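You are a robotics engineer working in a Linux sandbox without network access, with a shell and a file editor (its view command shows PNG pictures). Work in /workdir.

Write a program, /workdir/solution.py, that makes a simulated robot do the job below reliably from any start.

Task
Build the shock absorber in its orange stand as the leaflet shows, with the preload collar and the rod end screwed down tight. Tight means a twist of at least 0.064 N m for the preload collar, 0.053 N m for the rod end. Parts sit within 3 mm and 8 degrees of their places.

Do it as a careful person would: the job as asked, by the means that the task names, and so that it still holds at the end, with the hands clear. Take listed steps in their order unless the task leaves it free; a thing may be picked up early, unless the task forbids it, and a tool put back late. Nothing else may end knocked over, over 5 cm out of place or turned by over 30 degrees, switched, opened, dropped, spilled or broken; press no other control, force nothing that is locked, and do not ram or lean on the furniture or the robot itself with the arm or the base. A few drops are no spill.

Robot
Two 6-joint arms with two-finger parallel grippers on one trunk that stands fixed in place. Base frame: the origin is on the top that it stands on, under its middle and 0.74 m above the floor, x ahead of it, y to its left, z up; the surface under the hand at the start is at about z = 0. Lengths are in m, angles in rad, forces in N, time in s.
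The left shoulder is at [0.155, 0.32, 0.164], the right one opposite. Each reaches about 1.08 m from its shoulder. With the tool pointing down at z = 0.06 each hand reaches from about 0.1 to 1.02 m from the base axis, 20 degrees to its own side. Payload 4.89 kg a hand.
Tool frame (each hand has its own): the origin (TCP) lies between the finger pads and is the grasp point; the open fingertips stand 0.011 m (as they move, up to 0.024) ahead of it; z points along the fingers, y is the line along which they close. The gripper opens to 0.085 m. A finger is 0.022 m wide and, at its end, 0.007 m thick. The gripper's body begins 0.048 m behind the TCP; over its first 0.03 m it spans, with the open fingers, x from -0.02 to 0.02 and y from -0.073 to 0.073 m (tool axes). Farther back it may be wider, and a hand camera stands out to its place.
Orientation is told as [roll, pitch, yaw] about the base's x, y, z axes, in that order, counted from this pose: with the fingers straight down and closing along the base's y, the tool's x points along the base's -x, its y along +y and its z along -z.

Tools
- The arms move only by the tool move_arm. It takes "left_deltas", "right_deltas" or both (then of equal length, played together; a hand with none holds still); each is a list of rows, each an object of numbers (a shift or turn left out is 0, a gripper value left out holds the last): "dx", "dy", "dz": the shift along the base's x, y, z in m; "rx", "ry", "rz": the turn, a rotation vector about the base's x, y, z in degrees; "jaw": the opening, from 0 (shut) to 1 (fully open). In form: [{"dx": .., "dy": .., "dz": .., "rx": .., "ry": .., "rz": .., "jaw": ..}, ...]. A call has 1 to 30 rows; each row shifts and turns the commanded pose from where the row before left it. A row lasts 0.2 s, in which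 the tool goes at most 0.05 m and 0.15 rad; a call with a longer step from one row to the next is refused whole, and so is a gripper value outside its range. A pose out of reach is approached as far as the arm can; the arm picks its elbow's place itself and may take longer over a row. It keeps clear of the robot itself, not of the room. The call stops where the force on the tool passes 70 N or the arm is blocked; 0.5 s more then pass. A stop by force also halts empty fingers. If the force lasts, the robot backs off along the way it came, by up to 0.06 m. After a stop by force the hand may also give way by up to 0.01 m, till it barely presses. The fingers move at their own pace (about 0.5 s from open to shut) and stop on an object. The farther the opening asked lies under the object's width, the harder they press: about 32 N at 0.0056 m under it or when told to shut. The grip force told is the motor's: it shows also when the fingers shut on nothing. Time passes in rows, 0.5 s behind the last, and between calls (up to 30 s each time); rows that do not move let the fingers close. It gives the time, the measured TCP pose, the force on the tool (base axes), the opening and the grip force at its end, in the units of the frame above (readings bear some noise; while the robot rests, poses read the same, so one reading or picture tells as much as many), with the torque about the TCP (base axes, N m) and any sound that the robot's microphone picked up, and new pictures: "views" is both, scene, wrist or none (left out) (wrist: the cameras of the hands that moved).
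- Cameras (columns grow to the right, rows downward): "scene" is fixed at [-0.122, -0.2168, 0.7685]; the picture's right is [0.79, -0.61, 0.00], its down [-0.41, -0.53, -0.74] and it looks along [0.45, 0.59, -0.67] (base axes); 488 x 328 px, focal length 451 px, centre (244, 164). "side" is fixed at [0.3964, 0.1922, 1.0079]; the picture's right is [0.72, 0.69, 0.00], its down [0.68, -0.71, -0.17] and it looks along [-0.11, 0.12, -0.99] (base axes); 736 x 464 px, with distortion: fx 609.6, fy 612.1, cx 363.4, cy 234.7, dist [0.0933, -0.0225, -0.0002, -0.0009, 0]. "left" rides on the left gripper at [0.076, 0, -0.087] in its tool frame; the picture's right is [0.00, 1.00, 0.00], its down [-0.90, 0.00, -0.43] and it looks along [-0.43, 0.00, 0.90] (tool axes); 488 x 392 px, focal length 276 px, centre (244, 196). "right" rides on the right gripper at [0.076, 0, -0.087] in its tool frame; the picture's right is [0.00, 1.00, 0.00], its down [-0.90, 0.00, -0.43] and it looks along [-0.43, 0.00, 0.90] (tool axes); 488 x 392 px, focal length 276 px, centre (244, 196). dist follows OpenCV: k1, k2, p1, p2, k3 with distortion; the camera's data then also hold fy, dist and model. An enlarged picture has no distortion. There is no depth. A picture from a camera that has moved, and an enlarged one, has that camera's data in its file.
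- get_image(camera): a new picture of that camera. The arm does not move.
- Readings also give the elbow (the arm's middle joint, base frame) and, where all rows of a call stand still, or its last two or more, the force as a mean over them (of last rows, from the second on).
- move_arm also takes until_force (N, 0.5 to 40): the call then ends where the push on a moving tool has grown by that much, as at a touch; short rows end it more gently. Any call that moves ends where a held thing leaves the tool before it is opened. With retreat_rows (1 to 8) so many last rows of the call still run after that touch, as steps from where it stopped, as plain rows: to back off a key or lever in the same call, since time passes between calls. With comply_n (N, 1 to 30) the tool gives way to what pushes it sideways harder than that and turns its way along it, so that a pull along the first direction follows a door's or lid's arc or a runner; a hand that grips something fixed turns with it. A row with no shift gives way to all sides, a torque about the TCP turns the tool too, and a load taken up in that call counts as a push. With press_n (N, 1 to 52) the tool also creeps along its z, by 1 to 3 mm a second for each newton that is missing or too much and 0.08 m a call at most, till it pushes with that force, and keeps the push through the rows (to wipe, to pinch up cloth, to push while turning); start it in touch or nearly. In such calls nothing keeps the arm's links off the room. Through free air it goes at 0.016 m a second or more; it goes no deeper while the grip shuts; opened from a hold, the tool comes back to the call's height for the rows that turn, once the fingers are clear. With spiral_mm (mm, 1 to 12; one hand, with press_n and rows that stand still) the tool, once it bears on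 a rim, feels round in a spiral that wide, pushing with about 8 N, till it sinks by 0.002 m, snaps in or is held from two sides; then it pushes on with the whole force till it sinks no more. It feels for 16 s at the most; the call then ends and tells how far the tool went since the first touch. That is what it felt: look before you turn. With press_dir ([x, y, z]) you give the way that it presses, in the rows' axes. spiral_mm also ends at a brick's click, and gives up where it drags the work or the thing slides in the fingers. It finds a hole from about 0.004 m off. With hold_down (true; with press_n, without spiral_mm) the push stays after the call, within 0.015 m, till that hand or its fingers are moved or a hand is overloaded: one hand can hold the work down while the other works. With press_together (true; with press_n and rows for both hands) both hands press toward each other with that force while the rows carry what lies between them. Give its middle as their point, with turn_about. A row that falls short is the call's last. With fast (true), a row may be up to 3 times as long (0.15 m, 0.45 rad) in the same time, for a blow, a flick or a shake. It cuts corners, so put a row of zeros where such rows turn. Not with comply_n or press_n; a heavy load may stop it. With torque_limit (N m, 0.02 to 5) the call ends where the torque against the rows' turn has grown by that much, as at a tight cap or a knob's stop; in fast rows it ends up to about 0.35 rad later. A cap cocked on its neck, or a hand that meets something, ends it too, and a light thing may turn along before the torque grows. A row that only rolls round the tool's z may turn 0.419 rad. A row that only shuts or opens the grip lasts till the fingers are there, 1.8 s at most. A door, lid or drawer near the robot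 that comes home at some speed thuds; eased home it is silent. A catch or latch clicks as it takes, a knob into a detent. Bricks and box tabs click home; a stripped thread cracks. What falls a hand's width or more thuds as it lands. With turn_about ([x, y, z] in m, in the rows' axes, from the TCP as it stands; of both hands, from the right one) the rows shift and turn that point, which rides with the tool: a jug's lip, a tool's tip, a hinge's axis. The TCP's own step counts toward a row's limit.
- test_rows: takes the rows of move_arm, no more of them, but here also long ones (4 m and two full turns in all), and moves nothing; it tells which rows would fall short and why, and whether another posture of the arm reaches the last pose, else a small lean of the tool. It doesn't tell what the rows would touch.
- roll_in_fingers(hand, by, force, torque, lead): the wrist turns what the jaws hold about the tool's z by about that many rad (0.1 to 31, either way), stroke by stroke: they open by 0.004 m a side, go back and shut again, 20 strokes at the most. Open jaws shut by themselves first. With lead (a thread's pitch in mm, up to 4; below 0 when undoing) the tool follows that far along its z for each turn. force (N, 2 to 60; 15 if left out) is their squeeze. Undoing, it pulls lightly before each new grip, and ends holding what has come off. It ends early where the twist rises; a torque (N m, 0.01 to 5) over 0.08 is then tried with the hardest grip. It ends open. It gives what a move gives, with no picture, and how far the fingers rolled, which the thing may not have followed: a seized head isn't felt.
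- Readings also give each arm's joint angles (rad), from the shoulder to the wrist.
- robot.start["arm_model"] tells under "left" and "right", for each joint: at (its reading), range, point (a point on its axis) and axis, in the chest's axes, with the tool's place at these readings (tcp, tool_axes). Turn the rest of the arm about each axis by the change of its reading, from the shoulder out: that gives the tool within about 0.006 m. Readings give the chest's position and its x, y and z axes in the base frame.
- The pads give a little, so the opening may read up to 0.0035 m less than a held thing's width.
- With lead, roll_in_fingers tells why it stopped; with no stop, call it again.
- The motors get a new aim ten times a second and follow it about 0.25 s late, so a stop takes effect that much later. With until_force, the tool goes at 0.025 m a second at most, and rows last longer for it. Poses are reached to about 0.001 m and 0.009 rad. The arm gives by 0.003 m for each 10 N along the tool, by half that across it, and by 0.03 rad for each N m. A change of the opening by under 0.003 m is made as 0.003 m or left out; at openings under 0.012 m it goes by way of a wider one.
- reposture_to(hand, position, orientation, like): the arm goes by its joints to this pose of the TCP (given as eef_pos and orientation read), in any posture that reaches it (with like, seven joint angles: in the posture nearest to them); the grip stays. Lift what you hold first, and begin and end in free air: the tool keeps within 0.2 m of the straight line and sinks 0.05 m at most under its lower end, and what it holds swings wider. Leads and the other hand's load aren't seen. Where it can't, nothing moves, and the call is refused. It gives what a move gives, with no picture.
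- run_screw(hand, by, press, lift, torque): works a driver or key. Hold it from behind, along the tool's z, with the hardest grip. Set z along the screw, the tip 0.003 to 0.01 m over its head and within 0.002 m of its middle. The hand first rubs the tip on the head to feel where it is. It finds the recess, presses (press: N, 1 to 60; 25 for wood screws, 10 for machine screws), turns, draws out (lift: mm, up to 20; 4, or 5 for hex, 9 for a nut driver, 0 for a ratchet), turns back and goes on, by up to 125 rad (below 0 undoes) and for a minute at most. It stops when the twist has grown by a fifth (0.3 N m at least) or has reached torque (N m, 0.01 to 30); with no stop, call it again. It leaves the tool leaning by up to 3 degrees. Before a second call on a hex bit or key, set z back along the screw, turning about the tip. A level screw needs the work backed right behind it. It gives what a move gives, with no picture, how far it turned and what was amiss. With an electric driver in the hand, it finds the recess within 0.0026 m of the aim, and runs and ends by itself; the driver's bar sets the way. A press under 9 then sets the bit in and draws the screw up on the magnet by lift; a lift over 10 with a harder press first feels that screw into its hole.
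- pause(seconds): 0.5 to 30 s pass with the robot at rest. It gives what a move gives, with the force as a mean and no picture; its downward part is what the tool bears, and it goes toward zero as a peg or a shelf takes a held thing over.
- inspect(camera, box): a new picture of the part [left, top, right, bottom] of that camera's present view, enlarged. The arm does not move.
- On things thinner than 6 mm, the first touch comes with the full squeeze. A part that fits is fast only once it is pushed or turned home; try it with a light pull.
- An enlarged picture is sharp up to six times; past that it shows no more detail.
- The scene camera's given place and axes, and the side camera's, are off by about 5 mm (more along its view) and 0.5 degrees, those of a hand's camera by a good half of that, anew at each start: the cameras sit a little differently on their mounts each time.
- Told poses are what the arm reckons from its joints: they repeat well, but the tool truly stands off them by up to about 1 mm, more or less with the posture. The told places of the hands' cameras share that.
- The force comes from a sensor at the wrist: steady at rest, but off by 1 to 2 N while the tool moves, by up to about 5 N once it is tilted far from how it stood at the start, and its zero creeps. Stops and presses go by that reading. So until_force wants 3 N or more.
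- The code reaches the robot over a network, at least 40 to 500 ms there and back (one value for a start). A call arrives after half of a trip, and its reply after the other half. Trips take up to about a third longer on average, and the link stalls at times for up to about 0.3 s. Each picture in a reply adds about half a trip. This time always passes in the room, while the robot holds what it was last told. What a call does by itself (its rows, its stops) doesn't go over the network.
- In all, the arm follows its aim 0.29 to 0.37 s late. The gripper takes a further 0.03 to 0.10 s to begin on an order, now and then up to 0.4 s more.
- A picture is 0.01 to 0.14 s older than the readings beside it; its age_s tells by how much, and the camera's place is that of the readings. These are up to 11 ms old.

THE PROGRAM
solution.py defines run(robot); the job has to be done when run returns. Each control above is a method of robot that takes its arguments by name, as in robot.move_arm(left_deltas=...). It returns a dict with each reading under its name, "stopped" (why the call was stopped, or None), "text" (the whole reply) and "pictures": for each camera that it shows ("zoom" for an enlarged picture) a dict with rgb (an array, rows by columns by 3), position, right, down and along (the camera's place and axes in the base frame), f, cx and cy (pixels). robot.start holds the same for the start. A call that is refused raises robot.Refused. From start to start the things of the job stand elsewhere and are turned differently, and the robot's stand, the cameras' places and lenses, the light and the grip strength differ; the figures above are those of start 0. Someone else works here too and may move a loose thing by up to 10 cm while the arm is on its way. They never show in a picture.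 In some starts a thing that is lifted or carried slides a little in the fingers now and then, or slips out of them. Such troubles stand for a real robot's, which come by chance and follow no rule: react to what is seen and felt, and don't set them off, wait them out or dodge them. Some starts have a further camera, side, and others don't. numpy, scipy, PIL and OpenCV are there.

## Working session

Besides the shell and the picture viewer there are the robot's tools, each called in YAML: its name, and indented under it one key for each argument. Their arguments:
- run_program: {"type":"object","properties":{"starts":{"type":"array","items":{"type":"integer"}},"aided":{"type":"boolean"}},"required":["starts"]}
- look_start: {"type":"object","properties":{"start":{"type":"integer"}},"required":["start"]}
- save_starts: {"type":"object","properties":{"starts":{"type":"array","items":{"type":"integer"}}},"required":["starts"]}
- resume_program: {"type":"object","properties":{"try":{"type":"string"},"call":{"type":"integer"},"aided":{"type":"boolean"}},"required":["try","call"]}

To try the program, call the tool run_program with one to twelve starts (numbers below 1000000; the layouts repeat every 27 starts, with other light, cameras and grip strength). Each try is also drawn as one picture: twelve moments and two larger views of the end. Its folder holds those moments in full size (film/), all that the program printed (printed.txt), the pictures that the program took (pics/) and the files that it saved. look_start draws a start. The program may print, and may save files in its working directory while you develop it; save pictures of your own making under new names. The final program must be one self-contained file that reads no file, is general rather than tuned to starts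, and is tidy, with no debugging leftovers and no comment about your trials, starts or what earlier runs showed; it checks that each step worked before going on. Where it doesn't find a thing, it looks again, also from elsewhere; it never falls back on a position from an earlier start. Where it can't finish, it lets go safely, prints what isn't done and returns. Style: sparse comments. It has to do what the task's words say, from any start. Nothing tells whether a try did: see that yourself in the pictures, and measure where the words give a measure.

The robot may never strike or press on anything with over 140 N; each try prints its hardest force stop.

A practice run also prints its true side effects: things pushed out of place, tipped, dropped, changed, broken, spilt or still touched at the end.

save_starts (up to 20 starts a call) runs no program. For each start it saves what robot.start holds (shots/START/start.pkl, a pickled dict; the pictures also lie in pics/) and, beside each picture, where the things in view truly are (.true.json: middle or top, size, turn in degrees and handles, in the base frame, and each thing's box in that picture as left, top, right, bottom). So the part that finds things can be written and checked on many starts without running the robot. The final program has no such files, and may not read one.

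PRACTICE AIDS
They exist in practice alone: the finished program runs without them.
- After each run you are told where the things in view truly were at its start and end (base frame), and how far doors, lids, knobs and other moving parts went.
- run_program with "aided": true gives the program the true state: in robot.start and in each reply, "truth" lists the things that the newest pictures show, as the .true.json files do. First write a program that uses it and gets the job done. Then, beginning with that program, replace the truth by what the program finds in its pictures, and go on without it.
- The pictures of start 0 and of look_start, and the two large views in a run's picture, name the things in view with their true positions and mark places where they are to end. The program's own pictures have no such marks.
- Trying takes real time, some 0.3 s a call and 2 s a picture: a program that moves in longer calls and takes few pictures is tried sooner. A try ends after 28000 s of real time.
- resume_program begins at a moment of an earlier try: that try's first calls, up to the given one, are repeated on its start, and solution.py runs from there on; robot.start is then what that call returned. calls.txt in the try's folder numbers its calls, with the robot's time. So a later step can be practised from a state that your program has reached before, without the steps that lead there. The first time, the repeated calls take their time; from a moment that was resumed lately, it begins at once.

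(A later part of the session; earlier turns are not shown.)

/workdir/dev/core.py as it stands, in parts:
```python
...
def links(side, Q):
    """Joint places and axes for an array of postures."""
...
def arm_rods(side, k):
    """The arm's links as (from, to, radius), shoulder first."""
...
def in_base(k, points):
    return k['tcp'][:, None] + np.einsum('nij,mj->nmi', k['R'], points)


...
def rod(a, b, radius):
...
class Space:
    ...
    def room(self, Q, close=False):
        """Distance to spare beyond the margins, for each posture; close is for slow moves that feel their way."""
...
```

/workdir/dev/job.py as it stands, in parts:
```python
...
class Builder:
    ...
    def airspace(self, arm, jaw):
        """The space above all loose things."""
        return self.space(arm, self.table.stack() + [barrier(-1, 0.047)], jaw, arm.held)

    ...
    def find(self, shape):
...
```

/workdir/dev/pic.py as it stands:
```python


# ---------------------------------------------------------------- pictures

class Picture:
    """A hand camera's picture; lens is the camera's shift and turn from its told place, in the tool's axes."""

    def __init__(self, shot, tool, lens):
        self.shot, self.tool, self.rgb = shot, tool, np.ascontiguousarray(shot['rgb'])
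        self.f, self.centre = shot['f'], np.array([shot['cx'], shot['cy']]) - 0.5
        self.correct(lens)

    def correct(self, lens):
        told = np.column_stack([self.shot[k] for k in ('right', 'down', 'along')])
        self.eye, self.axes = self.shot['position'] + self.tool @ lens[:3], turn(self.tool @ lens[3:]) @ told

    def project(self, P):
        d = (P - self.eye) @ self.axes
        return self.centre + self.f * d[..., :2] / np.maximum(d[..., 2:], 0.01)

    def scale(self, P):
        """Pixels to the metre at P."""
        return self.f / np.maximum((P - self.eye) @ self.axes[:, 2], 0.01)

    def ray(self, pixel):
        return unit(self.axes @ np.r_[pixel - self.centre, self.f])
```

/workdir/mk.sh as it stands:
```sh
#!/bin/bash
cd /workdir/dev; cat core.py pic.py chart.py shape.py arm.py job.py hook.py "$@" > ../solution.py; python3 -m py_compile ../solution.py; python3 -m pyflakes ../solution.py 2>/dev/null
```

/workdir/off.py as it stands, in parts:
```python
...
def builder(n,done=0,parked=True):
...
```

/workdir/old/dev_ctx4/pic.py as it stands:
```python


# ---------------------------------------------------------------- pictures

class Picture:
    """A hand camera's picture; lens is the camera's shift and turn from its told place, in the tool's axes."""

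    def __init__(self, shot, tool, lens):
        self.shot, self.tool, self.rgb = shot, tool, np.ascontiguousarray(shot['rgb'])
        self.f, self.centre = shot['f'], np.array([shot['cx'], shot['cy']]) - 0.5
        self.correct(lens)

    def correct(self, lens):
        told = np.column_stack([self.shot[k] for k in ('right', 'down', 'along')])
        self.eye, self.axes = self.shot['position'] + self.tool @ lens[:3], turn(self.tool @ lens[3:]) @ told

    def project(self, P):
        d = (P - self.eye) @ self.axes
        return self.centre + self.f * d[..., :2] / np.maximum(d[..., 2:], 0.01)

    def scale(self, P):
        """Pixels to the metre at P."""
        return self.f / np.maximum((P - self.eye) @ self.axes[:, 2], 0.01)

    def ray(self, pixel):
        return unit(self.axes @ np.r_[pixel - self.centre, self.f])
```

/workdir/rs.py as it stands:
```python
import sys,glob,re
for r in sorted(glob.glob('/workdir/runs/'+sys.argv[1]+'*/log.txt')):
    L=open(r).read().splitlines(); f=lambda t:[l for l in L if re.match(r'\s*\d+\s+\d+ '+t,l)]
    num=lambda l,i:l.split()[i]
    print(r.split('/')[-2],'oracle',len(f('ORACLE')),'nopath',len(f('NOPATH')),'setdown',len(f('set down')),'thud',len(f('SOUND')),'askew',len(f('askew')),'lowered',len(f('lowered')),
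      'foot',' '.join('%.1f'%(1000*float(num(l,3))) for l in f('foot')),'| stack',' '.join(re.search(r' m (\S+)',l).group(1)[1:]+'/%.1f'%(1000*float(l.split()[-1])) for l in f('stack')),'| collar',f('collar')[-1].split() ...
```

```bash
cd /workdir && python3 rs.py 037; for s in 3 11; do grep -v identify runs/037_start$s/log.txt | sed -n '/rod end heading/,$p' | grep -vE "held|lowered|foot" | cut -c1-200 | head -16; echo; done
```

```text
037_start10 oracle 0 nopath 0 setdown 0 thud 0 askew 0 lowered 8 foot 134.8 131.6 | stack .58/0.3 .53/-4.3 .60/0.8 .60/0.9 .53/0.8 .56/-0.5 .55/0.7 .68/-0.2 .77/-4.1 | collar 4.13 twist ['6.42', '0.16']
037_start11 oracle 1 nopath 0 setdown 0 thud 0 askew 0 lowered 8 foot 134.9 131.6 | stack .50/0.4 .50/-2.3 .50/0.1 .48/1.4 .47/0.4 .48/-0.3 .49/1.0 .68/0.1 .69/-4.3 | collar 4.05 twist ['6.42', '0.18']
037_start2 oracle 0 nopath 0 setdown 1 thud 0 askew 0 lowered 8 foot 134.7 131.4 | stack .63/-0.6 .59/-5.1 .54/-0.3 .45/0.1 .51/0.0 .49/-0.3 .55/0.1 .67/0.3 .81/-5.6 | collar 4.13 twist ['6.42', '0.19']
037_start3 oracle 1 nopath 0 setdown 1 thud 0 askew 0 lowered 8 foot 135.7 132.1 | stack .55/0.9 .58/-3.1 .69/1.4 .53/1.0 .55/0.2 .58/-0.3 .60/0.8 .72/0.7 .64/0.5 .65/0.7 .66/0.5 .65/0.6 .72/-3.4 .73/-4.3 | collar 4.1 twist ['6.51', '0.18']
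037_start6 oracle 72 nopath 0 setdown 0 thud 0 askew 0 lowered 6 foot  | stack .65/0.2 .58/-4.2 .59/0.9 .58/0.4 .57/-0.3 .50/-0.5 .57/1.0 | collar 4.06 twist None
037_start7 oracle 0 nopath 0 setdown 0 thud 0 askew 0 lowered 8 foot 135.9 134.1 | stack .53/0.2 .52/-2.9 .58/0.4 .43/0.6 .51/0.6 .37/-0.6 .48/0.1 .59/0.2 .65/-4.2 | collar 4.09 twist ['6.42', '0.17']
037_start8 oracle 4 nopath 0 setdown 2 thud 0 askew 0 lowered 8 foot 134.4 131.0 | stack .62/-0.6 .57/-5.3 .75/-0.6 .57/-0.8 .58/-0.1 .51/-1.3 .60/-0.4 .77/-1.3 .74/-5.6 | collar 4.54 twist ['6.42', '0.17']
037_start9 oracle 1 nopath 0 setdown 3 thud 0 askew 0 lowered 8 foot 136.4 133.3 | stack .66/0.4 .60/-3.9 .57/1.0 .51/1.0 .57/0.8 .51/0.3 .48/1.0 .75/0.5 .73/-3.8 | collar 4.07 twist ['6.42', '0.19']
340   563 rod end heading 0.41000000000000014 147.47313756693907
357   589 STOP stopped in row 1 (right hand): the force on the tool passed its limit at 563 N (the readings are from after the stop); the commanded pose is now the m
357   589 TROUBLE the right arm was stopped: stopped in row 1 (right hand): the force on the tool passed its limit at 563 N (the readings are from after the stop); the commanded pose is now the measur
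358   591 STOP stopped in row 1 (left hand): the arm was blocked (arm near the other arm); the commanded pose is now the measured one
358   591 TROUBLE the right arm was stopped: stopped in row 1 (left hand): the arm was blocked (arm near the other arm); the commanded pose is now the measured one
359   592 STOP stopped in row 1 (right hand): the force on the tool passed its limit at 70 N (the readings are from after the stop); the commanded pose is now the me
359   592 TROUBLE the right arm was stopped: stopped in row 1 (right hand): the force on the tool passed its limit at 70 N (the readings are from after the stop); the commanded pose is now the measure
361   594 TROUBLE the right arm was stopped: out of reach
363   598 STOP stopped in row 6 (right hand): the force on the tool passed its limit at 216 N (the readings are from after the stop); the commanded pose is now the m
363   598 TROUBLE the right arm was stopped: stopped in row 6 (right hand): the force on the tool passed its limit at 216 N (the readings are from after the stop); the commanded pose is now the measur
365   601 STOP stopped in row 2 (left hand): the arm was blocked (arm near the other arm); the commanded pose is now the measured one
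365   601 TROUBLE the right arm was stopped: stopped in row 2 (left hand): the arm was blocked (arm near the other arm); the commanded pose is now the measured one
368   604 ORACLE right hand would fall short: row 1, 2, 3 (row 1: the arm would meet the robot's body; short by 0.005 m and 0.017 rad; no clear posture reaches the last pose from here; it does with th
371   610 stack <rod end [300.6 269.5 146.1] ax [0. 0. 1.] m 0.72 err [ 0.6 -0.5  1.1] tilt 0>  0.0006589995103747914
379   623 TROUBLE move_arm was refused: row 1 steps farther than a row can; nothing moved
385   630 stack <rod end [300.9 269.5 145.9] ax [0. 0. 1.] m 0.64 err [ 0.9 -0.5  0.9] tilt 0>  0.0004548533021225265

314   542 rod end heading 0.41000000000000014 147.62697489406045
331   569 STOP stopped in row 1 (right hand): the force on the tool passed its limit at 503 N (the readings are from after the stop); the commanded pose is now the m
331   569 TROUBLE the right arm was stopped: stopped in row 1 (right hand): the force on the tool passed its limit at 503 N (the readings are from after the stop); the commanded pose is now the measur
332   572 STOP stopped in row 1 (right hand): the force on the tool passed its limit at 272 N (the readings are from after the stop); the commanded pose is now the m
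332   572 TROUBLE the right arm was stopped: stopped in row 1 (right hand): the force on the tool passed its limit at 272 N (the readings are from after the stop); the commanded pose is now the measur
333   574 STOP stopped in row 1 (right hand): the force on the tool passed its limit at 157 N (the readings are from after the stop) (hand on the other arm); the com
333   574 TROUBLE the right arm was stopped: stopped in row 1 (right hand): the force on the tool passed its limit at 157 N (the readings are from after the stop) (hand on the other arm); the commande
334   577 STOP stopped in row 1 (right hand): the arm was blocked (hand on the other arm); the commanded pose is now the measured one
334   577 TROUBLE the right arm was stopped: stopped in row 1 (right hand): the arm was blocked (hand on the other arm); the commanded pose is now the measured one
337   580 ORACLE right hand would fall short: row 3, 4 (row 3: the arm would meet the robot's body; short by 0.02 m and 0.07 rad; no clear posture reaches the last pose from here; it does with the too
340   586 stack <rod end [299.9 270.6 145.6] ax [0. 0. 1.] m 0.68 err [-0.1  0.6  0.6] tilt 0>  0.0001142565535609541
349   603 rod end 0.42 0.01
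353   610 rod end 0.92 0.0
357   618 rod end 1.42 0.01
361   626 rod end 1.92 0.01
365   633 rod end 2.42 0.01
/workdir/rs.py:6: SyntaxWarning: invalid escape sequence '\d'
  'foot',' '.join('%.1f'%(1000*float(num(l,3))) for l in f('foot')),'| stack',' '.join(re.search(r' m (\S+)',l).group(1)[1:]+'/%.1f'%(1000*float(l.split()[-1])) for l in f('stack')),'| collar',f('collar')[-1].split()[3] if f('collar') else None,'twist',f('rod end \d')[-1].split()[4:] if f('rod end \d') else None)
/workdir/rs.py:6: SyntaxWarning: invalid escape sequence '\d'
  'foot',' '.join('%.1f'%(1000*float(num(l,3))) for l in f('foot')),'| stack',' '.join(re.search(r' m (\S+)',l).group(1)[1:]+'/%.1f'%(1000*float(l.split()[-1])) for l in f('stack')),'| collar',f('collar')[-1].split()[3] if f('collar') else None,'twist',f('rod end \d')[-1].split()[4:] if f('rod end \d') else None)
```

View /workdir/runs/037_start11/film.png

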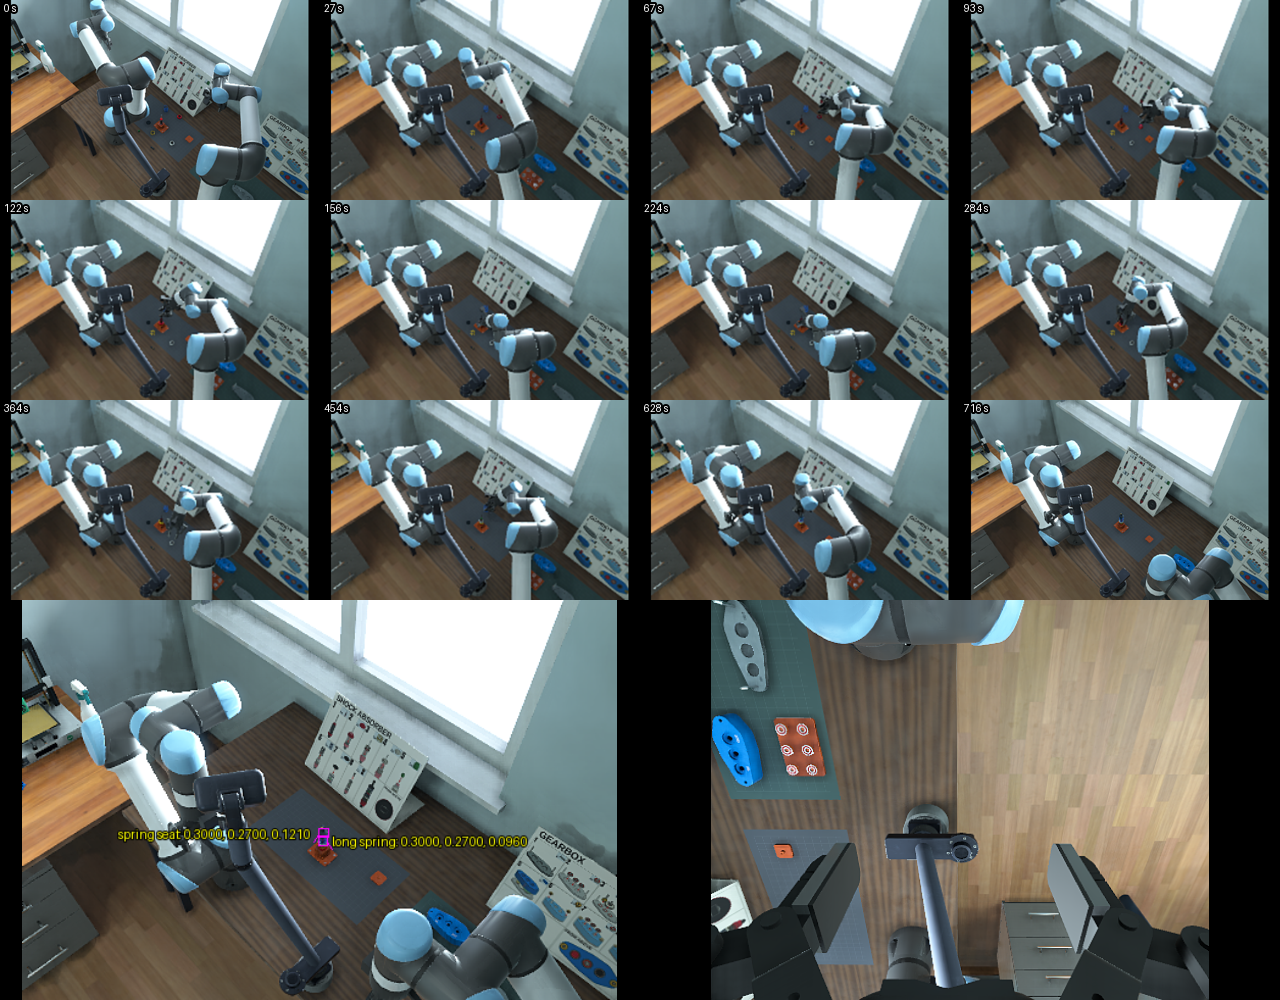

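```bash
cd /workdir && sed -n '324,334p' runs/037_start11/calls.txt; cat > dev/e23.py <<'E'
def experiment(robot):
    print(robot.start['text'][:700])
    for c in ('scene',): robot.get_image(camera=c)
E
./mk.sh e23.py; cp solution.py /tmp/s.py; cat > solution.py <<'E'
def run(robot):
    print(robot.start['text'][:1200])
    r=robot.pause(seconds=0.5); print(r['text'][300:700])
E
```

```text
324 554.5 s move_arm
325 554.6 s inspect
326 555.9 s move_arm
327 557.2 s move_arm
328 557.6 s test_rows
329 564.4 s move_arm
330 567.1 s move_arm
331 568.8 s move_arm
332 572.1 s move_arm
333 573.6 s move_arm
334 576.8 s move_arm
```

resume_program:
  try: "037_start11"
  call: 330

```text
start 11: the program ran to its end; ended at 568 s after 1 calls; force stops 0; side effects: none; picture: runs/038_start11/film.png
truly, at the start (base frame, m): short spring middle [0.227, 0.273, 0.009], turned -97.0 degrees; spring coupler middle [0.26, 0.135, 0.007], turned -51.0 degrees; long spring middle [0.415, 0.341, 0.023], turned 126.0 degrees; spring seat middle [0.262, 0.35, 0.006], turned -73.0 degrees; preload collar middle [0.441, 0.239, 0.006], turned -164.0 degrees; rod end middle [0.151, 0.196, 0.005], turned 10.0 degrees; peg stand middle [0.36, 0.08, 0.009], turned -90.0 degrees; gearbox cover middle [0.375, -0.178, 0.016], turned -87.0 degrees; shock body middle [0.3, 0.27, 0.075], turned -90.0 degrees; skate bearing middle [0.276, -0.138, 0.017], turned -90.0 degrees; skate bearing middle [0.276, -0.18, 0.017], turned -90.0 degrees; skate bearing middle [0.234, -0.138, 0.017], turned -90.0 degrees; bearing rack middle [0.255, -0.18, 0.009], turned -90.0 degrees; leaflet middle [0.615, 0.379, 0.133], turned -93.0 degrees; skate bearing middle [0.234, -0.18, 0.017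], turned -90.0 degrees; skate bearing middle [0.234, -0.222, 0.017], turned -90.0 degrees
truly, at the end (base frame, m): short spring middle [0.3, 0.271, 0.058], turned 38.0 degrees; spring coupler middle [0.3, 0.271, 0.07], turned -117.0 degrees; bump stop middle [0.3, 0.27, 0.099], turned -66.0 degrees; long spring middle [0.301, 0.27, 0.096], turned 130.0 degrees; spring seat middle [0.3, 0.27, 0.122], turned -128.0 degrees; preload collar middle [0.3, 0.27, 0.047], turned -164.0 degrees; rod end middle [0.3, 0.27, 0.145], turned 58.0 degrees; shock body middle [0.3, 0.27, 0.075], turned -90.0 degrees; peg stand middle [0.36, 0.08, 0.009], turned -90.0 degrees; skate bearing middle [0.234, -0.138, 0.017], turned -90.0 degrees
t: 567.1
left_eef_pos: [-0.0737, 0.2586, 0.4887]
left_orientation: [0.002, -0.002, -1.569]
left_contact_force: [0.9, -0.1, -0.3]
left_mean force: [0.81, -0.01, -0.19]
left_moment: [-0.01, 0.12, 0.01]
left_grip_width: 0.0851
left_grasp_force: 0.1
left_joint angles: [1.573, -0.651, 0.0, 1.599, 0.951, 1.573, 0.003]
left_elbow: [0.0541, 0.6771, 0.5018]
right_eef_pos: [0.1755, 0.2689, 0.1838]
right_orientation: [0.951, 0.702, -2.148]
right_contact_force: [-1.1, -0.9, 1.0]
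right_mean force: [-0.66, -0.51, 1.17]
right_moment: [-0.01, 0.07, 0.13]
right_grip_width: 0.0193
right_grasp_force: 0.1
right_joint angles: [1.522, 0.688, 0.0, 1.367, 1.859, 2.672, -2.119]
right_elbow: [0.066, -0.15, 0.4919]
right joints allow a turn about the tool's z of: [4.189, -0.698]
chest position: [0.0001, -0.0, 0.1642]
chest axes: [[1.0, 0.0, 0.0], [0.0, 1.0, 0.0], [0.0, 0.0, 1.0]]
573, 0.003]
left_elbow: [0.053, 0.677, 0.502]
right_eef_pos: [0.1755, 0.269, 0.1839]
right_orientation: [0.951, 0.703, -2.15]
right_contact_force: [-1.1, -1.2, 0.5]
right_mean force: [-0.7, -0.71, 0.59]
right_moment: [0.0, 0.0, 0.17]
right_grip_width: 0.0193
right_grasp_force: 0.1
right_joint angles: [1.522, 0.688, 0.0, 1.367, 1.859, 2.672, -2.119]
right_elbow: [0.066, -0.15, 0.4919]
chest positio
```

resume_program:
  try: "037_start11"
  call: 331

```text
start 11: the program ran to its end; ended at 570 s after 1 calls; force stops 2, the hardest at 503 N; side effects: pressed on the robot itself with the arm or base; picture: runs/039_start11/film.png
truly, at the start (base frame, m): short spring middle [0.227, 0.273, 0.009], turned -97.0 degrees; spring coupler middle [0.26, 0.135, 0.007], turned -51.0 degrees; long spring middle [0.415, 0.341, 0.023], turned 126.0 degrees; spring seat middle [0.262, 0.35, 0.006], turned -73.0 degrees; preload collar middle [0.441, 0.239, 0.006], turned -164.0 degrees; rod end middle [0.151, 0.196, 0.005], turned 10.0 degrees; peg stand middle [0.36, 0.08, 0.009], turned -90.0 degrees; gearbox cover middle [0.375, -0.178, 0.016], turned -87.0 degrees; shock body middle [0.3, 0.27, 0.075], turned -90.0 degrees; skate bearing middle [0.276, -0.138, 0.017], turned -90.0 degrees; skate bearing middle [0.276, -0.18, 0.017], turned -90.0 degrees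; skate bearing middle [0.234, -0.138, 0.017], turned -90.0 degrees; bearing rack middle [0.255, -0.18, 0.009], turned -90.0 degrees; leaflet middle [0.615, 0.379, 0.133], turned -93.0 degrees; skate bearing middle [0.234, -0.18, 0.017], turned -90.0 degrees; skate bearing middle [0.234, -0.222, 0.017], turned -90.0 degrees
truly, at the end (base frame, m): short spring middle [0.3, 0.271, 0.058], turned 38.0 degrees; spring coupler middle [0.3, 0.271, 0.07], turned -117.0 degrees; bump stop middle [0.3, 0.27, 0.099], turned -66.0 degrees; long spring middle [0.301, 0.27, 0.096], turned 130.0 degrees; spring seat middle [0.3, 0.27, 0.122], turned -128.0 degrees; preload collar middle [0.3, 0.27, 0.047], turned -164.0 degrees; rod end middle [0.3, 0.27, 0.145], turned 58.0 degrees; shock body middle [0.3, 0.27, 0.075], turned -90.0 degrees; peg stand middle [0.36, 0.08, 0.009], turned -90.0 degrees; leaflet middle [0.615, 0.379, 0.133], turned -93.0 degrees; skate bearing middle [0.234, -0.138, 0.017], turned -90.0 degrees; skate bearing middle [0.276, -0.138, 0.017], turned -90.0 degrees; skate bearing middle [0.234, -0.18, 0.017], turned -90.0 degrees
t: 568.8
left_eef_pos: [-0.0737, 0.2583, 0.4887]
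left_orientation: [0.002, 0.0, -1.569]
left_contact_force: [1.4, 0.8, -0.2]
left_mean force: [0.76, -0.01, -0.22]
left_moment: [-0.12, 0.18, 0.01]
left_grip_width: 0.0851
left_grasp_force: 0.1
left_joint angles: [1.573, -0.649, 0.0, 1.599, 0.949, 1.573, 0.003]
left_elbow: [0.0531, 0.6771, 0.5018]
right_eef_pos: [0.2079, 0.256, 0.0799]
right_orientation: [1.111, 0.639, -2.003]
right_contact_force: [112.1, 171.2, 6.9]
right_mean force: [4.56, -0.93, -7.3]
right_moment: [-12.98, 8.53, -7.08]
right_grip_width: 0.0633
right_grasp_force: 0.1
right_joint angles: [1.489, 0.834, 0.0, 1.485, 2.155, 2.773, -2.272]
right_elbow: [0.079, -0.106, 0.4489]
right joints allow a turn about the tool's z of: [2.793, -0.349]
the left upper arm leant on something, up to 119 N
chest position: [0.0001, -0.0001, 0.1642]
chest axes: [[1.0, 0.0, 0.0001], [0.0, 1.0, 0.0], [-0.0001, 0.0, 1.0]]
stops so far: 1, the hardest at 503 N
stopped in row 1 (right hand): the force on the tool passed its limit at 503 N (the readings are from after the stop); the commanded pose is now the measured one
9, -0.007]
left_elbow: [0.0569, 0.677, 0.5019]
right_eef_pos: [0.2181, 0.2615, 0.0718]
right_orientation: [1.065, 0.492, -2.051]
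right_contact_force: [15.1, 3.6, -40.3]
right_mean force: [54.35, 21.79, -18.14]
right_moment: [1.04, -1.36, 0.14]
right_grip_width: 0.056
right_grasp_force: 0.0
right_joint angles: [1.463, 0.846, 0.0, 1.405, 2.014, 2.686, -2.328]
right_elbow: [0.0881, -0.103, 0.4458]
th
```

```bash
cd /workdir && cat > solution.py <<'E'
def run(robot):
    for rows in ([dict(jaw=1.)],[dict(jaw=1.),dict(dx=0.),dict(dx=0.)],[dict(jaw=.6),dict(dx=0.)],[dict(jaw=1.,dz=.001)]*3,[dict(dx=-.005)]*8,[dict(dy=.005)]*8,[dict(dz=-.005)]*8,[dict(dy=-.005,jaw=1.)]*8,[dict(dx=.005,jaw=1.)]*8):
        print(rows[0],robot.test_rows(right_deltas=rows)['text'][:420])
E
python3 - <<'E'
from off import *
b,th=builder(11,6); arm=b.worker
q=np.array([1.522,.688,1.367,1.859,2.672,-2.119])
for jaw in(.019,.085):
    sp=b.airspace(arm,jaw); k=links('right',q[None]); print(sp.room(q[None]),k['tcp'],k['R'])
    P=in_base(k,sp.hand[:,:3])[0]
    print(sorted((round(float((s(P)-sp.hand[:,3]).min()),4),i,int((s(P)-sp.hand[:,3]).argmin())) for i,s in enumerate(sp.robot_solids))[:4])
    rods=arm_rods('right',k)
    print([round(float((rod(a[0],b_[0],r)(P)-sp.hand[:,3]).min()),4) for a,b_,r in rods])
    for a,b_,r in rods: print([round(float(s(np.linspace(a[0],b_[0],10)).min()-r),3) for s in sp.robot_solids])
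E
```

```text
[0.0076] [[0.1755 0.2688 0.183 ]] [[[ 0.4179  0.1991  0.8864]
  [ 0.6398 -0.7572 -0.1315]
  [ 0.645   0.6221 -0.4439]]]
[(0.0239, 0, 85), (0.0298, 2, 47), (0.0887, 3, 86), (0.1111, 9, 86)]
[0.5807, 0.4014, 0.3832, 0.0245, 0.0129, -0.029, -0.089]
[0.706, 0.708, 0.698, 0.711, 1.01, 0.85, 0.843, 0.764, 0.727, 0.588, 0.3, 0.317, 0.325, 0.595]
[0.518, 0.627, 0.531, 0.544, 0.703, 0.469, 0.455, 0.366, 0.339, 0.258, 0.269, 0.268, 0.069, 0.202]
[0.501, 0.612, 0.521, 0.534, 0.692, 0.451, 0.444, 0.356, 0.328, 0.247, 0.339, 0.32, 0.055, 0.187]
[0.131, 0.272, 0.156, 0.213, 0.41, 0.347, 0.356, 0.337, 0.288, 0.108, 0.218, 0.197, 0.078, 0.271]
[0.126, 0.269, 0.148, 0.163, 0.401, 0.343, 0.354, 0.331, 0.272, 0.052, 0.208, 0.202, 0.132, 0.398]
[0.058, 0.225, 0.06, 0.075, 0.321, 0.31, 0.349, 0.33, 0.272, 0.052, 0.204, 0.196, 0.112, 0.387]
[0.028, 0.194, 0.048, 0.075, 0.314, 0.306, 0.341, 0.337, 0.28, 0.058, 0.242, 0.25, 0.227, 0.449]
[0.0047] [[0.1755 0.2688 0.183 ]] [[[ 0.4179  0.1991  0.8864]
  [ 0.6398 -0.7572 -0.1315]
  [ 0.645   0.6221 -0.4439]]]
[(0.0167, 0, 47), (0.0177, 2, 47), (0.0887, 3, 86), (0.1111, 9, 86)]
[0.571, 0.4014, 0.3731, 0.0128, 0.0043, -0.029, -0.089]
[0.706, 0.708, 0.698, 0.711, 1.01, 0.85, 0.843, 0.764, 0.727, 0.588, 0.3, 0.317, 0.325, 0.595]
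[0.518, 0.627, 0.531, 0.544, 0.703, 0.469, 0.455, 0.366, 0.339, 0.258, 0.269, 0.268, 0.069, 0.202]
[0.501, 0.612, 0.521, 0.534, 0.692, 0.451, 0.444, 0.356, 0.328, 0.247, 0.339, 0.32, 0.055, 0.187]
[0.131, 0.272, 0.156, 0.213, 0.41, 0.347, 0.356, 0.337, 0.288, 0.108, 0.218, 0.197, 0.078, 0.271]
[0.126, 0.269, 0.148, 0.163, 0.401, 0.343, 0.354, 0.331, 0.272, 0.052, 0.208, 0.202, 0.132, 0.398]
[0.058, 0.225, 0.06, 0.075, 0.321, 0.31, 0.349, 0.33, 0.272, 0.052, 0.204, 0.196, 0.112, 0.387]
[0.028, 0.194, 0.048, 0.075, 0.314, 0.306, 0.341, 0.337, 0.28, 0.058, 0.242, 0.25, 0.227, 0.449]
```

resume_program:
  try: "037_start11"
  call: 330

```text
start 11: the program ran to its end; ended at 568 s after 9 calls; force stops 0; side effects: none; picture: runs/040_start11/film.png
truly, at the start (base frame, m): short spring middle [0.227, 0.273, 0.009], turned -97.0 degrees; spring coupler middle [0.26, 0.135, 0.007], turned -51.0 degrees; long spring middle [0.415, 0.341, 0.023], turned 126.0 degrees; spring seat middle [0.262, 0.35, 0.006], turned -73.0 degrees; preload collar middle [0.441, 0.239, 0.006], turned -164.0 degrees; rod end middle [0.151, 0.196, 0.005], turned 10.0 degrees; peg stand middle [0.36, 0.08, 0.009], turned -90.0 degrees; gearbox cover middle [0.375, -0.178, 0.016], turned -87.0 degrees; shock body middle [0.3, 0.27, 0.075], turned -90.0 degrees; skate bearing middle [0.276, -0.138, 0.017], turned -90.0 degrees; skate bearing middle [0.276, -0.18, 0.017], turned -90.0 degrees; skate bearing middle [0.234, -0.138, 0.017], turned -90.0 degrees; bearing rack middle [0.255, -0.18, 0.009], turned -90.0 degrees; leaflet middle [0.615, 0.379, 0.133], turned -93.0 degrees; skate bearing middle [0.234, -0.18, 0.017], turned -90.0 degrees; skate bearing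 middle [0.234, -0.222, 0.017], turned -90.0 degrees
truly, at the end (base frame, m): short spring middle [0.3, 0.271, 0.058], turned 38.0 degrees; spring coupler middle [0.3, 0.271, 0.07], turned -117.0 degrees; bump stop middle [0.3, 0.27, 0.099], turned -66.0 degrees; long spring middle [0.301, 0.27, 0.096], turned 130.0 degrees; spring seat middle [0.3, 0.27, 0.122], turned -128.0 degrees; preload collar middle [0.3, 0.27, 0.047], turned -164.0 degrees; rod end middle [0.3, 0.27, 0.145], turned 58.0 degrees; shock body middle [0.3, 0.27, 0.075], turned -90.0 degrees; peg stand middle [0.36, 0.08, 0.009], turned -90.0 degrees; skate bearing middle [0.234, -0.138, 0.017], turned -90.0 degrees
{'jaw': 1.0} every row is in reach
{'jaw': 1.0} every row is in reach
{'jaw': 0.6} every row is in reach
{'jaw': 1.0, 'dz': 0.001} every row is in reach
{'dx': -0.005} every row is in reach
{'dy': 0.005} right hand would fall short: row 6, 7, 8 (row 6: the arm would meet the other arm; short by 0.004 m and 0.0 rad; no clear posture reaches the last pose from here; it does with the tool turned by [0.105, 0.175, 0.175] rad about the base axes)
{'dz': -0.005} every row is in reach
{'dy': -0.005, 'jaw': 1.0} every row is in reach
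{'dx': 0.005, 'jaw': 1.0} every row is in reach
```

```bash
cd /workdir && cat > solution.py <<'E'
def run(robot):
    def m(rows):
        r=robot.move_arm(right_deltas=rows); t=r['text']
        print(rows[0],r['right_eef_pos'],r['right_joint angles'],r['right_grip_width'],t[t.index('chest axes'):].split('\n',1)[1:],flush=True); return r
    def probe():
        t=robot.test_rows(right_deltas=[dict(dy=.001)]*30)['text']; print('   probe',t[:44],t[t.find('('):][:60])
    for j in (.03,.04,.05,.06,.07,.085):
        r=m([dict(jaw=j/.085)]); probe()
        if r['stopped']: break
E
```

```text
(no output)
```

resume_program:
  try: "037_start11"
  call: 330

```text
start 11: the program ran to its end; ended at 575 s after 10 calls; force stops 1, the hardest at 500 N; side effects: pressed on the robot itself with the arm or base; picture: runs/041_start11/film.png
truly, at the start (base frame, m): short spring middle [0.227, 0.273, 0.009], turned -97.0 degrees; spring coupler middle [0.26, 0.135, 0.007], turned -51.0 degrees; long spring middle [0.415, 0.341, 0.023], turned 126.0 degrees; spring seat middle [0.262, 0.35, 0.006], turned -73.0 degrees; preload collar middle [0.441, 0.239, 0.006], turned -164.0 degrees; rod end middle [0.151, 0.196, 0.005], turned 10.0 degrees; peg stand middle [0.36, 0.08, 0.009], turned -90.0 degrees; gearbox cover middle [0.375, -0.178, 0.016], turned -87.0 degrees; shock body middle [0.3, 0.27, 0.075], turned -90.0 degrees; skate bearing middle [0.276, -0.138, 0.017], turned -90.0 degrees; skate bearing middle [0.276, -0.18, 0.017], turned -90.0 degrees; skate bearing middle [0.234, -0.138, 0.017], turned -90.0 degrees; bearing rack middle [0.255, -0.18, 0.009], turned -90.0 degrees; leaflet middle [0.615, 0.379, 0.133], turned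 -93.0 degrees; skate bearing middle [0.234, -0.18, 0.017], turned -90.0 degrees; skate bearing middle [0.234, -0.222, 0.017], turned -90.0 degrees
truly, at the end (base frame, m): short spring middle [0.3, 0.271, 0.058], turned 38.0 degrees; spring coupler middle [0.3, 0.271, 0.07], turned -117.0 degrees; bump stop middle [0.3, 0.27, 0.099], turned -66.0 degrees; long spring middle [0.301, 0.27, 0.096], turned 130.0 degrees; spring seat middle [0.3, 0.27, 0.122], turned -128.0 degrees; preload collar middle [0.3, 0.27, 0.047], turned -164.0 degrees; rod end middle [0.3, 0.27, 0.145], turned 58.0 degrees; shock body middle [0.3, 0.27, 0.075], turned -90.0 degrees; peg stand middle [0.36, 0.08, 0.009], turned -90.0 degrees; leaflet middle [0.615, 0.379, 0.133], turned -93.0 degrees; skate bearing middle [0.276, -0.138, 0.017], turned -90.0 degrees; skate bearing middle [0.234, -0.138, 0.017], turned -90.0 degrees; skate bearing middle [0.276, -0.18, 0.017], turned -90.0 degrees; bearing rack middle [0.255, -0.18, 0.009], turned -90.0 degrees; skate bearing middle [0.234, -0.18, 0.017], turned -90.0 degrees; gearbox cover middle [0.375, -0.178, 0.016], turned -87.0 degrees
{'jaw': 0.3529411764705882} [0.1759, 0.2697, 0.1837] [1.522, 0.689, 0.0, 1.365, 1.859, 2.672, -2.121] 0.0305 []
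   probe every row is in reach h
{'jaw': 0.47058823529411764} [0.1759, 0.2697, 0.1837] [1.522, 0.689, 0.0, 1.365, 1.859, 2.672, -2.121] 0.0403 []
   probe every row is in reach h
{'jaw': 0.5882352941176471} [0.1759, 0.2697, 0.1836] [1.522, 0.689, 0.0, 1.365, 1.859, 2.672, -2.121] 0.0504 []
   probe every row is in reach h
{'jaw': 0.7058823529411764} [0.1759, 0.2697, 0.1836] [1.522, 0.689, 0.0, 1.365, 1.859, 2.672, -2.121] 0.0605 []
   probe every row is in reach h
{'jaw': 0.823529411764706} [0.2541, 0.2485, 0.0357] [1.438, 0.988, 0.0, 1.508, 2.436, 2.958, -2.164] 0.0319 ['hardest press of base, trunk or arm so far: 883 N\nstops so far: 1, the hardest at 500 N\nstopped in row 1 (right hand): the force on the tool passed its limit at 500 N (the readings are from after the stop); the commanded pose is now the measured one']
   probe every row is in reach h
```

```bash
cd /workdir && cat > solution.py <<'E'
import numpy as np
def run(robot):
    r=robot.move_arm(right_deltas=[dict(jaw=.06/.085)]); print(r['right_contact_force'],r['right_moment'])
    for c in ('scene','right','left'): robot.get_image(camera=c)
    try: robot.get_image(camera='side')
    except Exception as e: print(e)
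    for j in (.063,.066,.069):
        r=robot.move_arm(right_deltas=[dict(jaw=j/.085)]); print(j,r['right_eef_pos'],r['right_grip_width'],r['right_grasp_force'],r['right_contact_force'],r['right_moment'],r['stopped'])
        if r['stopped']: break
E
python3 - <<'E'
from off import *
b,th=builder(11,6); arm=b.worker
q=np.array([1.522,.688,1.367,1.859,2.672,-2.119])
for jaw in(.019,.06,.07,.085):
    sp=b.airspace(arm,jaw); k=links('right',q[None])
    P=in_base(k,sp.hand[:,:3])[0]
    print(jaw,sorted((round(float((s(P)-sp.hand[:,3]).min()),4),i,int((s(P)-sp.hand[:,3]).argmin())) for i,s in enumerate(sp.robot_solids+sp.solids))[:4])
    rods=arm_rods('right',k)
    for a,b_,r in rods[3:5]:
        d=rod(a[0],b_[0],r)(P)-sp.hand[:,3]; i=np.argsort(d)[:3]; print(d[i],sp.hand[i].tolist())
E
```

```text
0.019 [(0.0239, 0, 85), (0.0298, 2, 47), (0.0887, 3, 86), (0.0967, 19, 9)]
[0.0245 0.0272 0.0275] [[0.0, 0.035, -0.085, 0.022], [0.0, 0.0, -0.115, 0.044], [0.0, 0.0, -0.145, 0.044]]
[0.0129 0.0182 0.0182] [[0.0, 0.0, -0.18, 0.044], [0.006, 0.0578, -0.06675, 0.0105], [0.0, 0.0, -0.145, 0.044]]
0.06 [(0.0194, 0, 47), (0.0199, 2, 47), (0.0887, 3, 86), (0.0992, 21, 0)]
[0.0171 0.0176 0.0245] [[-0.006, 0.0644, -0.077, 0.0105], [0.006, 0.0644, -0.077, 0.0105], [0.0, 0.035, -0.085, 0.022]]
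[0.0071 0.0081 0.0129] [[0.006, 0.0644, -0.077, 0.0105], [-0.006, 0.0644, -0.077, 0.0105], [0.0, 0.0, -0.18, 0.044]]
0.07 [(0.0183, 0, 47), (0.019, 2, 47), (0.0887, 3, 86), (0.0972, 21, 0)]
[0.0154 0.0159 0.0245] [[-0.006, 0.0644, -0.0795, 0.0105], [0.006, 0.0644, -0.0795, 0.0105], [0.0, 0.035, -0.085, 0.022]]
[0.0059 0.007  0.0129] [[0.006, 0.0644, -0.0795, 0.0105], [-0.006, 0.0644, -0.0795, 0.0105], [0.0, 0.0, -0.18, 0.044]]
0.085 [(0.0167, 0, 47), (0.0177, 2, 47), (0.0887, 3, 86), (0.0948, 21, 0)]
[0.0128 0.0134 0.0223] [[-0.006, 0.0644, -0.08325, 0.0105], [0.006, 0.0644, -0.08325, 0.0105], [-0.006, 0.0661, -0.06849469284889635, 0.0105]]
[0.0043 0.0053 0.0104] [[0.006, 0.0644, -0.08325, 0.0105], [-0.006, 0.0644, -0.08325, 0.0105], [0.006, 0.0661, -0.06849469284889635, 0.0105]]
```

resume_program:
  try: "037_start11"
  call: 330

```text
start 11: the program ran to its end; ended at 571 s after 6 calls; force stops 1, the hardest at 226 N; side effects: pressed on the robot itself with the arm or base; picture: runs/042_start11/film.png
truly, at the start (base frame, m): short spring middle [0.227, 0.273, 0.009], turned -97.0 degrees; spring coupler middle [0.26, 0.135, 0.007], turned -51.0 degrees; long spring middle [0.415, 0.341, 0.023], turned 126.0 degrees; spring seat middle [0.262, 0.35, 0.006], turned -73.0 degrees; preload collar middle [0.441, 0.239, 0.006], turned -164.0 degrees; rod end middle [0.151, 0.196, 0.005], turned 10.0 degrees; peg stand middle [0.36, 0.08, 0.009], turned -90.0 degrees; gearbox cover middle [0.375, -0.178, 0.016], turned -87.0 degrees; shock body middle [0.3, 0.27, 0.075], turned -90.0 degrees; skate bearing middle [0.276, -0.138, 0.017], turned -90.0 degrees; skate bearing middle [0.276, -0.18, 0.017], turned -90.0 degrees; skate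 bearing middle [0.234, -0.138, 0.017], turned -90.0 degrees; bearing rack middle [0.255, -0.18, 0.009], turned -90.0 degrees; leaflet middle [0.615, 0.379, 0.133], turned -93.0 degrees; skate bearing middle [0.234, -0.18, 0.017], turned -90.0 degrees; skate bearing middle [0.234, -0.222, 0.017], turned -90.0 degrees
truly, at the end (base frame, m): short spring middle [0.3, 0.271, 0.058], turned 38.0 degrees; spring coupler middle [0.3, 0.271, 0.07], turned -117.0 degrees; bump stop middle [0.3, 0.27, 0.099], turned -66.0 degrees; long spring middle [0.301, 0.27, 0.096], turned 130.0 degrees; spring seat middle [0.3, 0.27, 0.122], turned -128.0 degrees; preload collar middle [0.3, 0.27, 0.047], turned -164.0 degrees; rod end middle [0.3, 0.27, 0.145], turned 58.0 degrees; shock body middle [0.3, 0.27, 0.075], turned -90.0 degrees; peg stand middle [0.36, 0.08, 0.009], turned -90.0 degrees; leaflet middle [0.615, 0.379, 0.133], turned -93.0 degrees; skate bearing middle [0.234, -0.138, 0.017], turned -90.0 degrees; skate bearing middle [0.276, -0.138, 0.017], turned -90.0 degrees
[-1.5, -0.1, 0.8] [-0.09, 0.0, 0.05]
0.063 [0.2268, 0.2771, 0.1336] 0.0605 0.0 [5.1, 27.3, -7.0] [-1.14, 0.13, -1.26] stopped in row 1 (right hand): the force on the tool passed its limit at 226 N (the readings are from after the stop); the commanded pose is now the measured one
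```

```bash
cd /workdir && ls runs/042_start11/pics/*.png && python3 - <<'E'
import cv2,glob,numpy as np
F=[f for f in sorted(glob.glob('/workdir/runs/042_start11/pics/*.png'))][-4:]
I=[cv2.imread(f) for f in F]; I=[cv2.resize(i,(int(i.shape[1]*500/i.shape[0]),500),interpolation=cv2.INTER_CUBIC) for i in I]
I=[np.pad(i,((0,0),(0,800-i.shape[1]),(0,0))) for i in I]+[np.zeros((500,800,3),np.uint8)]
cv2.imwrite('m.png',np.vstack([np.hstack(I[:2]),np.hstack(I[2:4])])); print(F)
E
```

```text
runs/042_start11/pics/378_scene.png
runs/042_start11/pics/379_right.png
runs/042_start11/pics/380_left.png
runs/042_start11/pics/381_side.png
['/workdir/runs/042_start11/pics/378_scene.png', '/workdir/runs/042_start11/pics/379_right.png', '/workdir/runs/042_start11/pics/380_left.png', '/workdir/runs/042_start11/pics/381_side.png']
```

View /workdir/m.png

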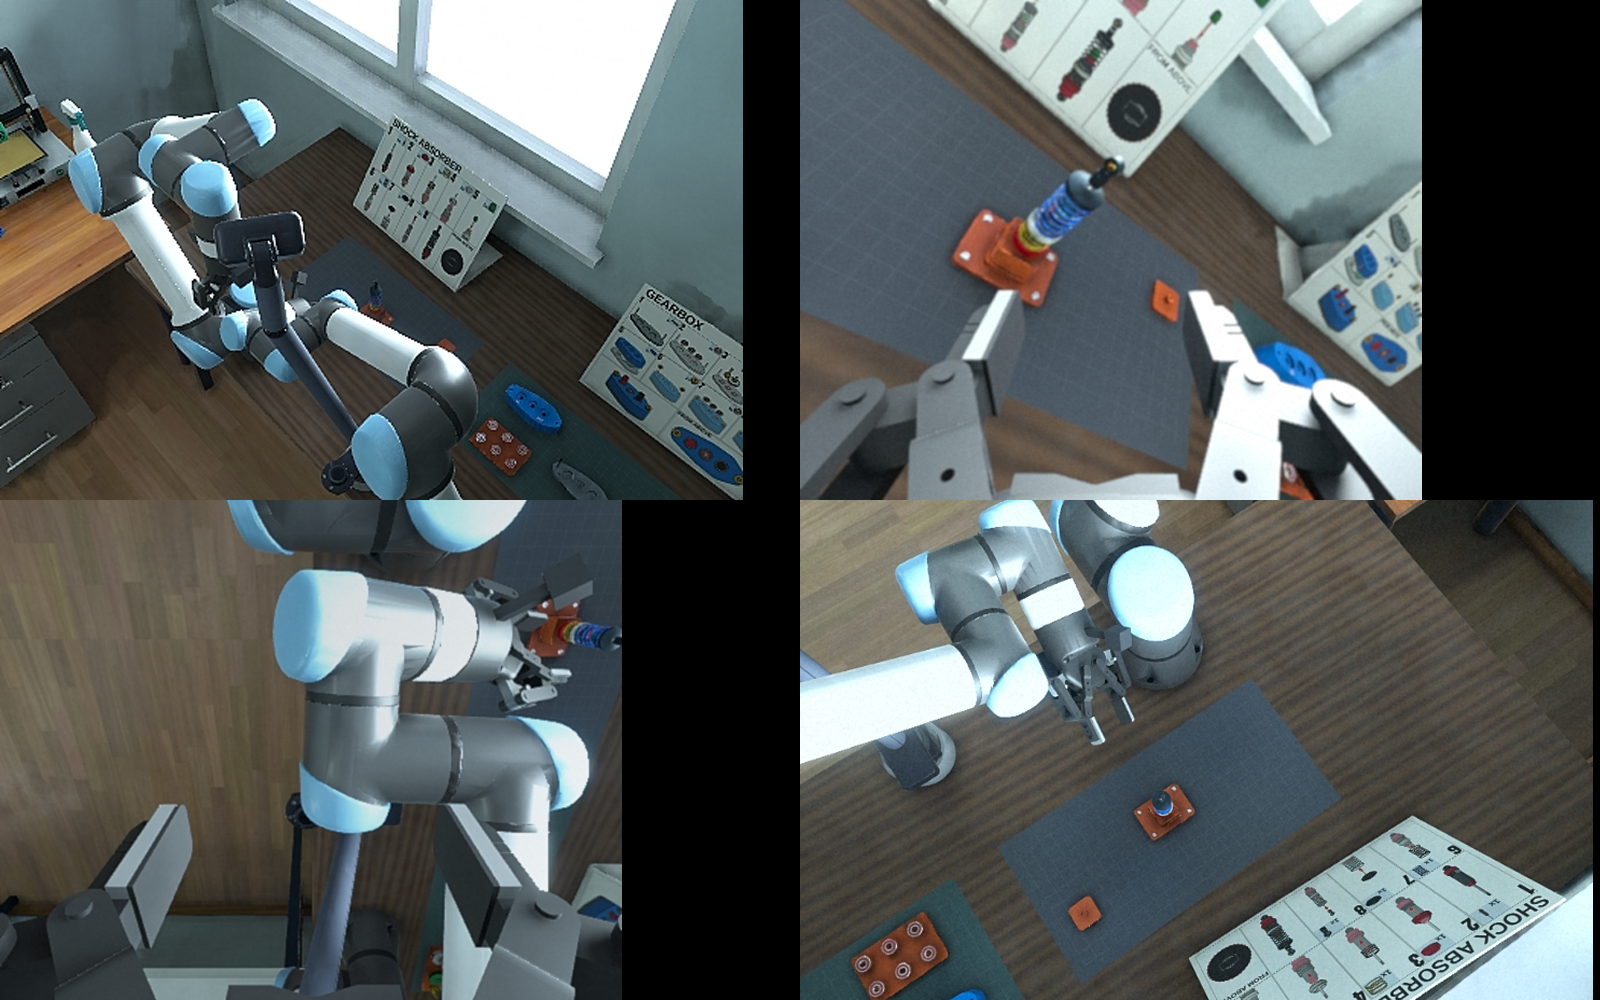

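```bash
cd /workdir && cat > solution.py <<'E'
def run(robot):
    def probe(**d):
        t=robot.test_rows(right_deltas=[d]*30)['text']; print('   probe',d,t[:44],t[t.find('('):][:70])
    for j in (.019,.04,.055,.06):
        robot.move_arm(right_deltas=[dict(jaw=j/.085)]); print(j)
        probe(dy=.002); probe(dx=-.002); probe(rz=-.5); probe(rz=.5)
E
```

```text
(no output)
```

resume_program:
  try: "037_start11"
  call: 330

```text
start 11: the program ran to its end; ended at 573 s after 20 calls; force stops 0; side effects: none; picture: runs/043_start11/film.png
truly, at the start (base frame, m): short spring middle [0.227, 0.273, 0.009], turned -97.0 degrees; spring coupler middle [0.26, 0.135, 0.007], turned -51.0 degrees; long spring middle [0.415, 0.341, 0.023], turned 126.0 degrees; spring seat middle [0.262, 0.35, 0.006], turned -73.0 degrees; preload collar middle [0.441, 0.239, 0.006], turned -164.0 degrees; rod end middle [0.151, 0.196, 0.005], turned 10.0 degrees; peg stand middle [0.36, 0.08, 0.009], turned -90.0 degrees; gearbox cover middle [0.375, -0.178, 0.016], turned -87.0 degrees; shock body middle [0.3, 0.27, 0.075], turned -90.0 degrees; skate bearing middle [0.276, -0.138, 0.017], turned -90.0 degrees; skate bearing middle [0.276, -0.18, 0.017], turned -90.0 degrees; skate bearing middle [0.234, -0.138, 0.017], turned -90.0 degrees; bearing rack middle [0.255, -0.18, 0.009], turned -90.0 degrees; leaflet middle [0.615, 0.379, 0.133], turned -93.0 degrees; skate bearing middle [0.234, -0.18, 0.017], turned -90.0 degrees; skate bearing middle [0.234, -0.222, 0.017], turned -90.0 degrees
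truly, at the end (base frame, m): short spring middle [0.3, 0.271, 0.058], turned 38.0 degrees; spring coupler middle [0.3, 0.271, 0.07], turned -117.0 degrees; bump stop middle [0.3, 0.27, 0.099], turned -66.0 degrees; long spring middle [0.301, 0.27, 0.096], turned 130.0 degrees; spring seat middle [0.3, 0.27, 0.122], turned -128.0 degrees; preload collar middle [0.3, 0.27, 0.047], turned -164.0 degrees; rod end middle [0.3, 0.27, 0.145], turned 58.0 degrees; shock body middle [0.3, 0.27, 0.075], turned -90.0 degrees; peg stand middle [0.36, 0.08, 0.009], turned -90.0 degrees; skate bearing middle [0.234, -0.138, 0.017], turned -90.0 degrees
0.019
   probe {'dy': 0.002} every row is in reach h
   probe {'dx': -0.002} every row is in reach h
   probe {'rz': -0.5} every row is in reach h
   probe {'rz': 0.5} every row is in reach h
0.04
   probe {'dy': 0.002} every row is in reach h
   probe {'dx': -0.002} every row is in reach h
   probe {'rz': -0.5} every row is in reach h
   probe {'rz': 0.5} every row is in reach h
0.055
   probe {'dy': 0.002} every row is in reach h
   probe {'dx': -0.002} every row is in reach h
   probe {'rz': -0.5} every row is in reach h
   probe {'rz': 0.5} every row is in reach h
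0.06
   probe {'dy': 0.002} every row is in reach h
   probe {'dx': -0.002} every row is in reach h
   probe {'rz': -0.5} every row is in reach h
   probe {'rz': 0.5} every row is in reach h
```

```bash
cd /workdir && sed -i 's/probe(dy=.002); probe(dx=-.002); probe(rz=-.5); probe(rz=.5)/probe(dy=.006); probe(dx=-.006); probe(rz=-3); probe(rz=3)/; s/\[d\]\*30/[d]*12/' solution.py
```

```text
(no output)
```

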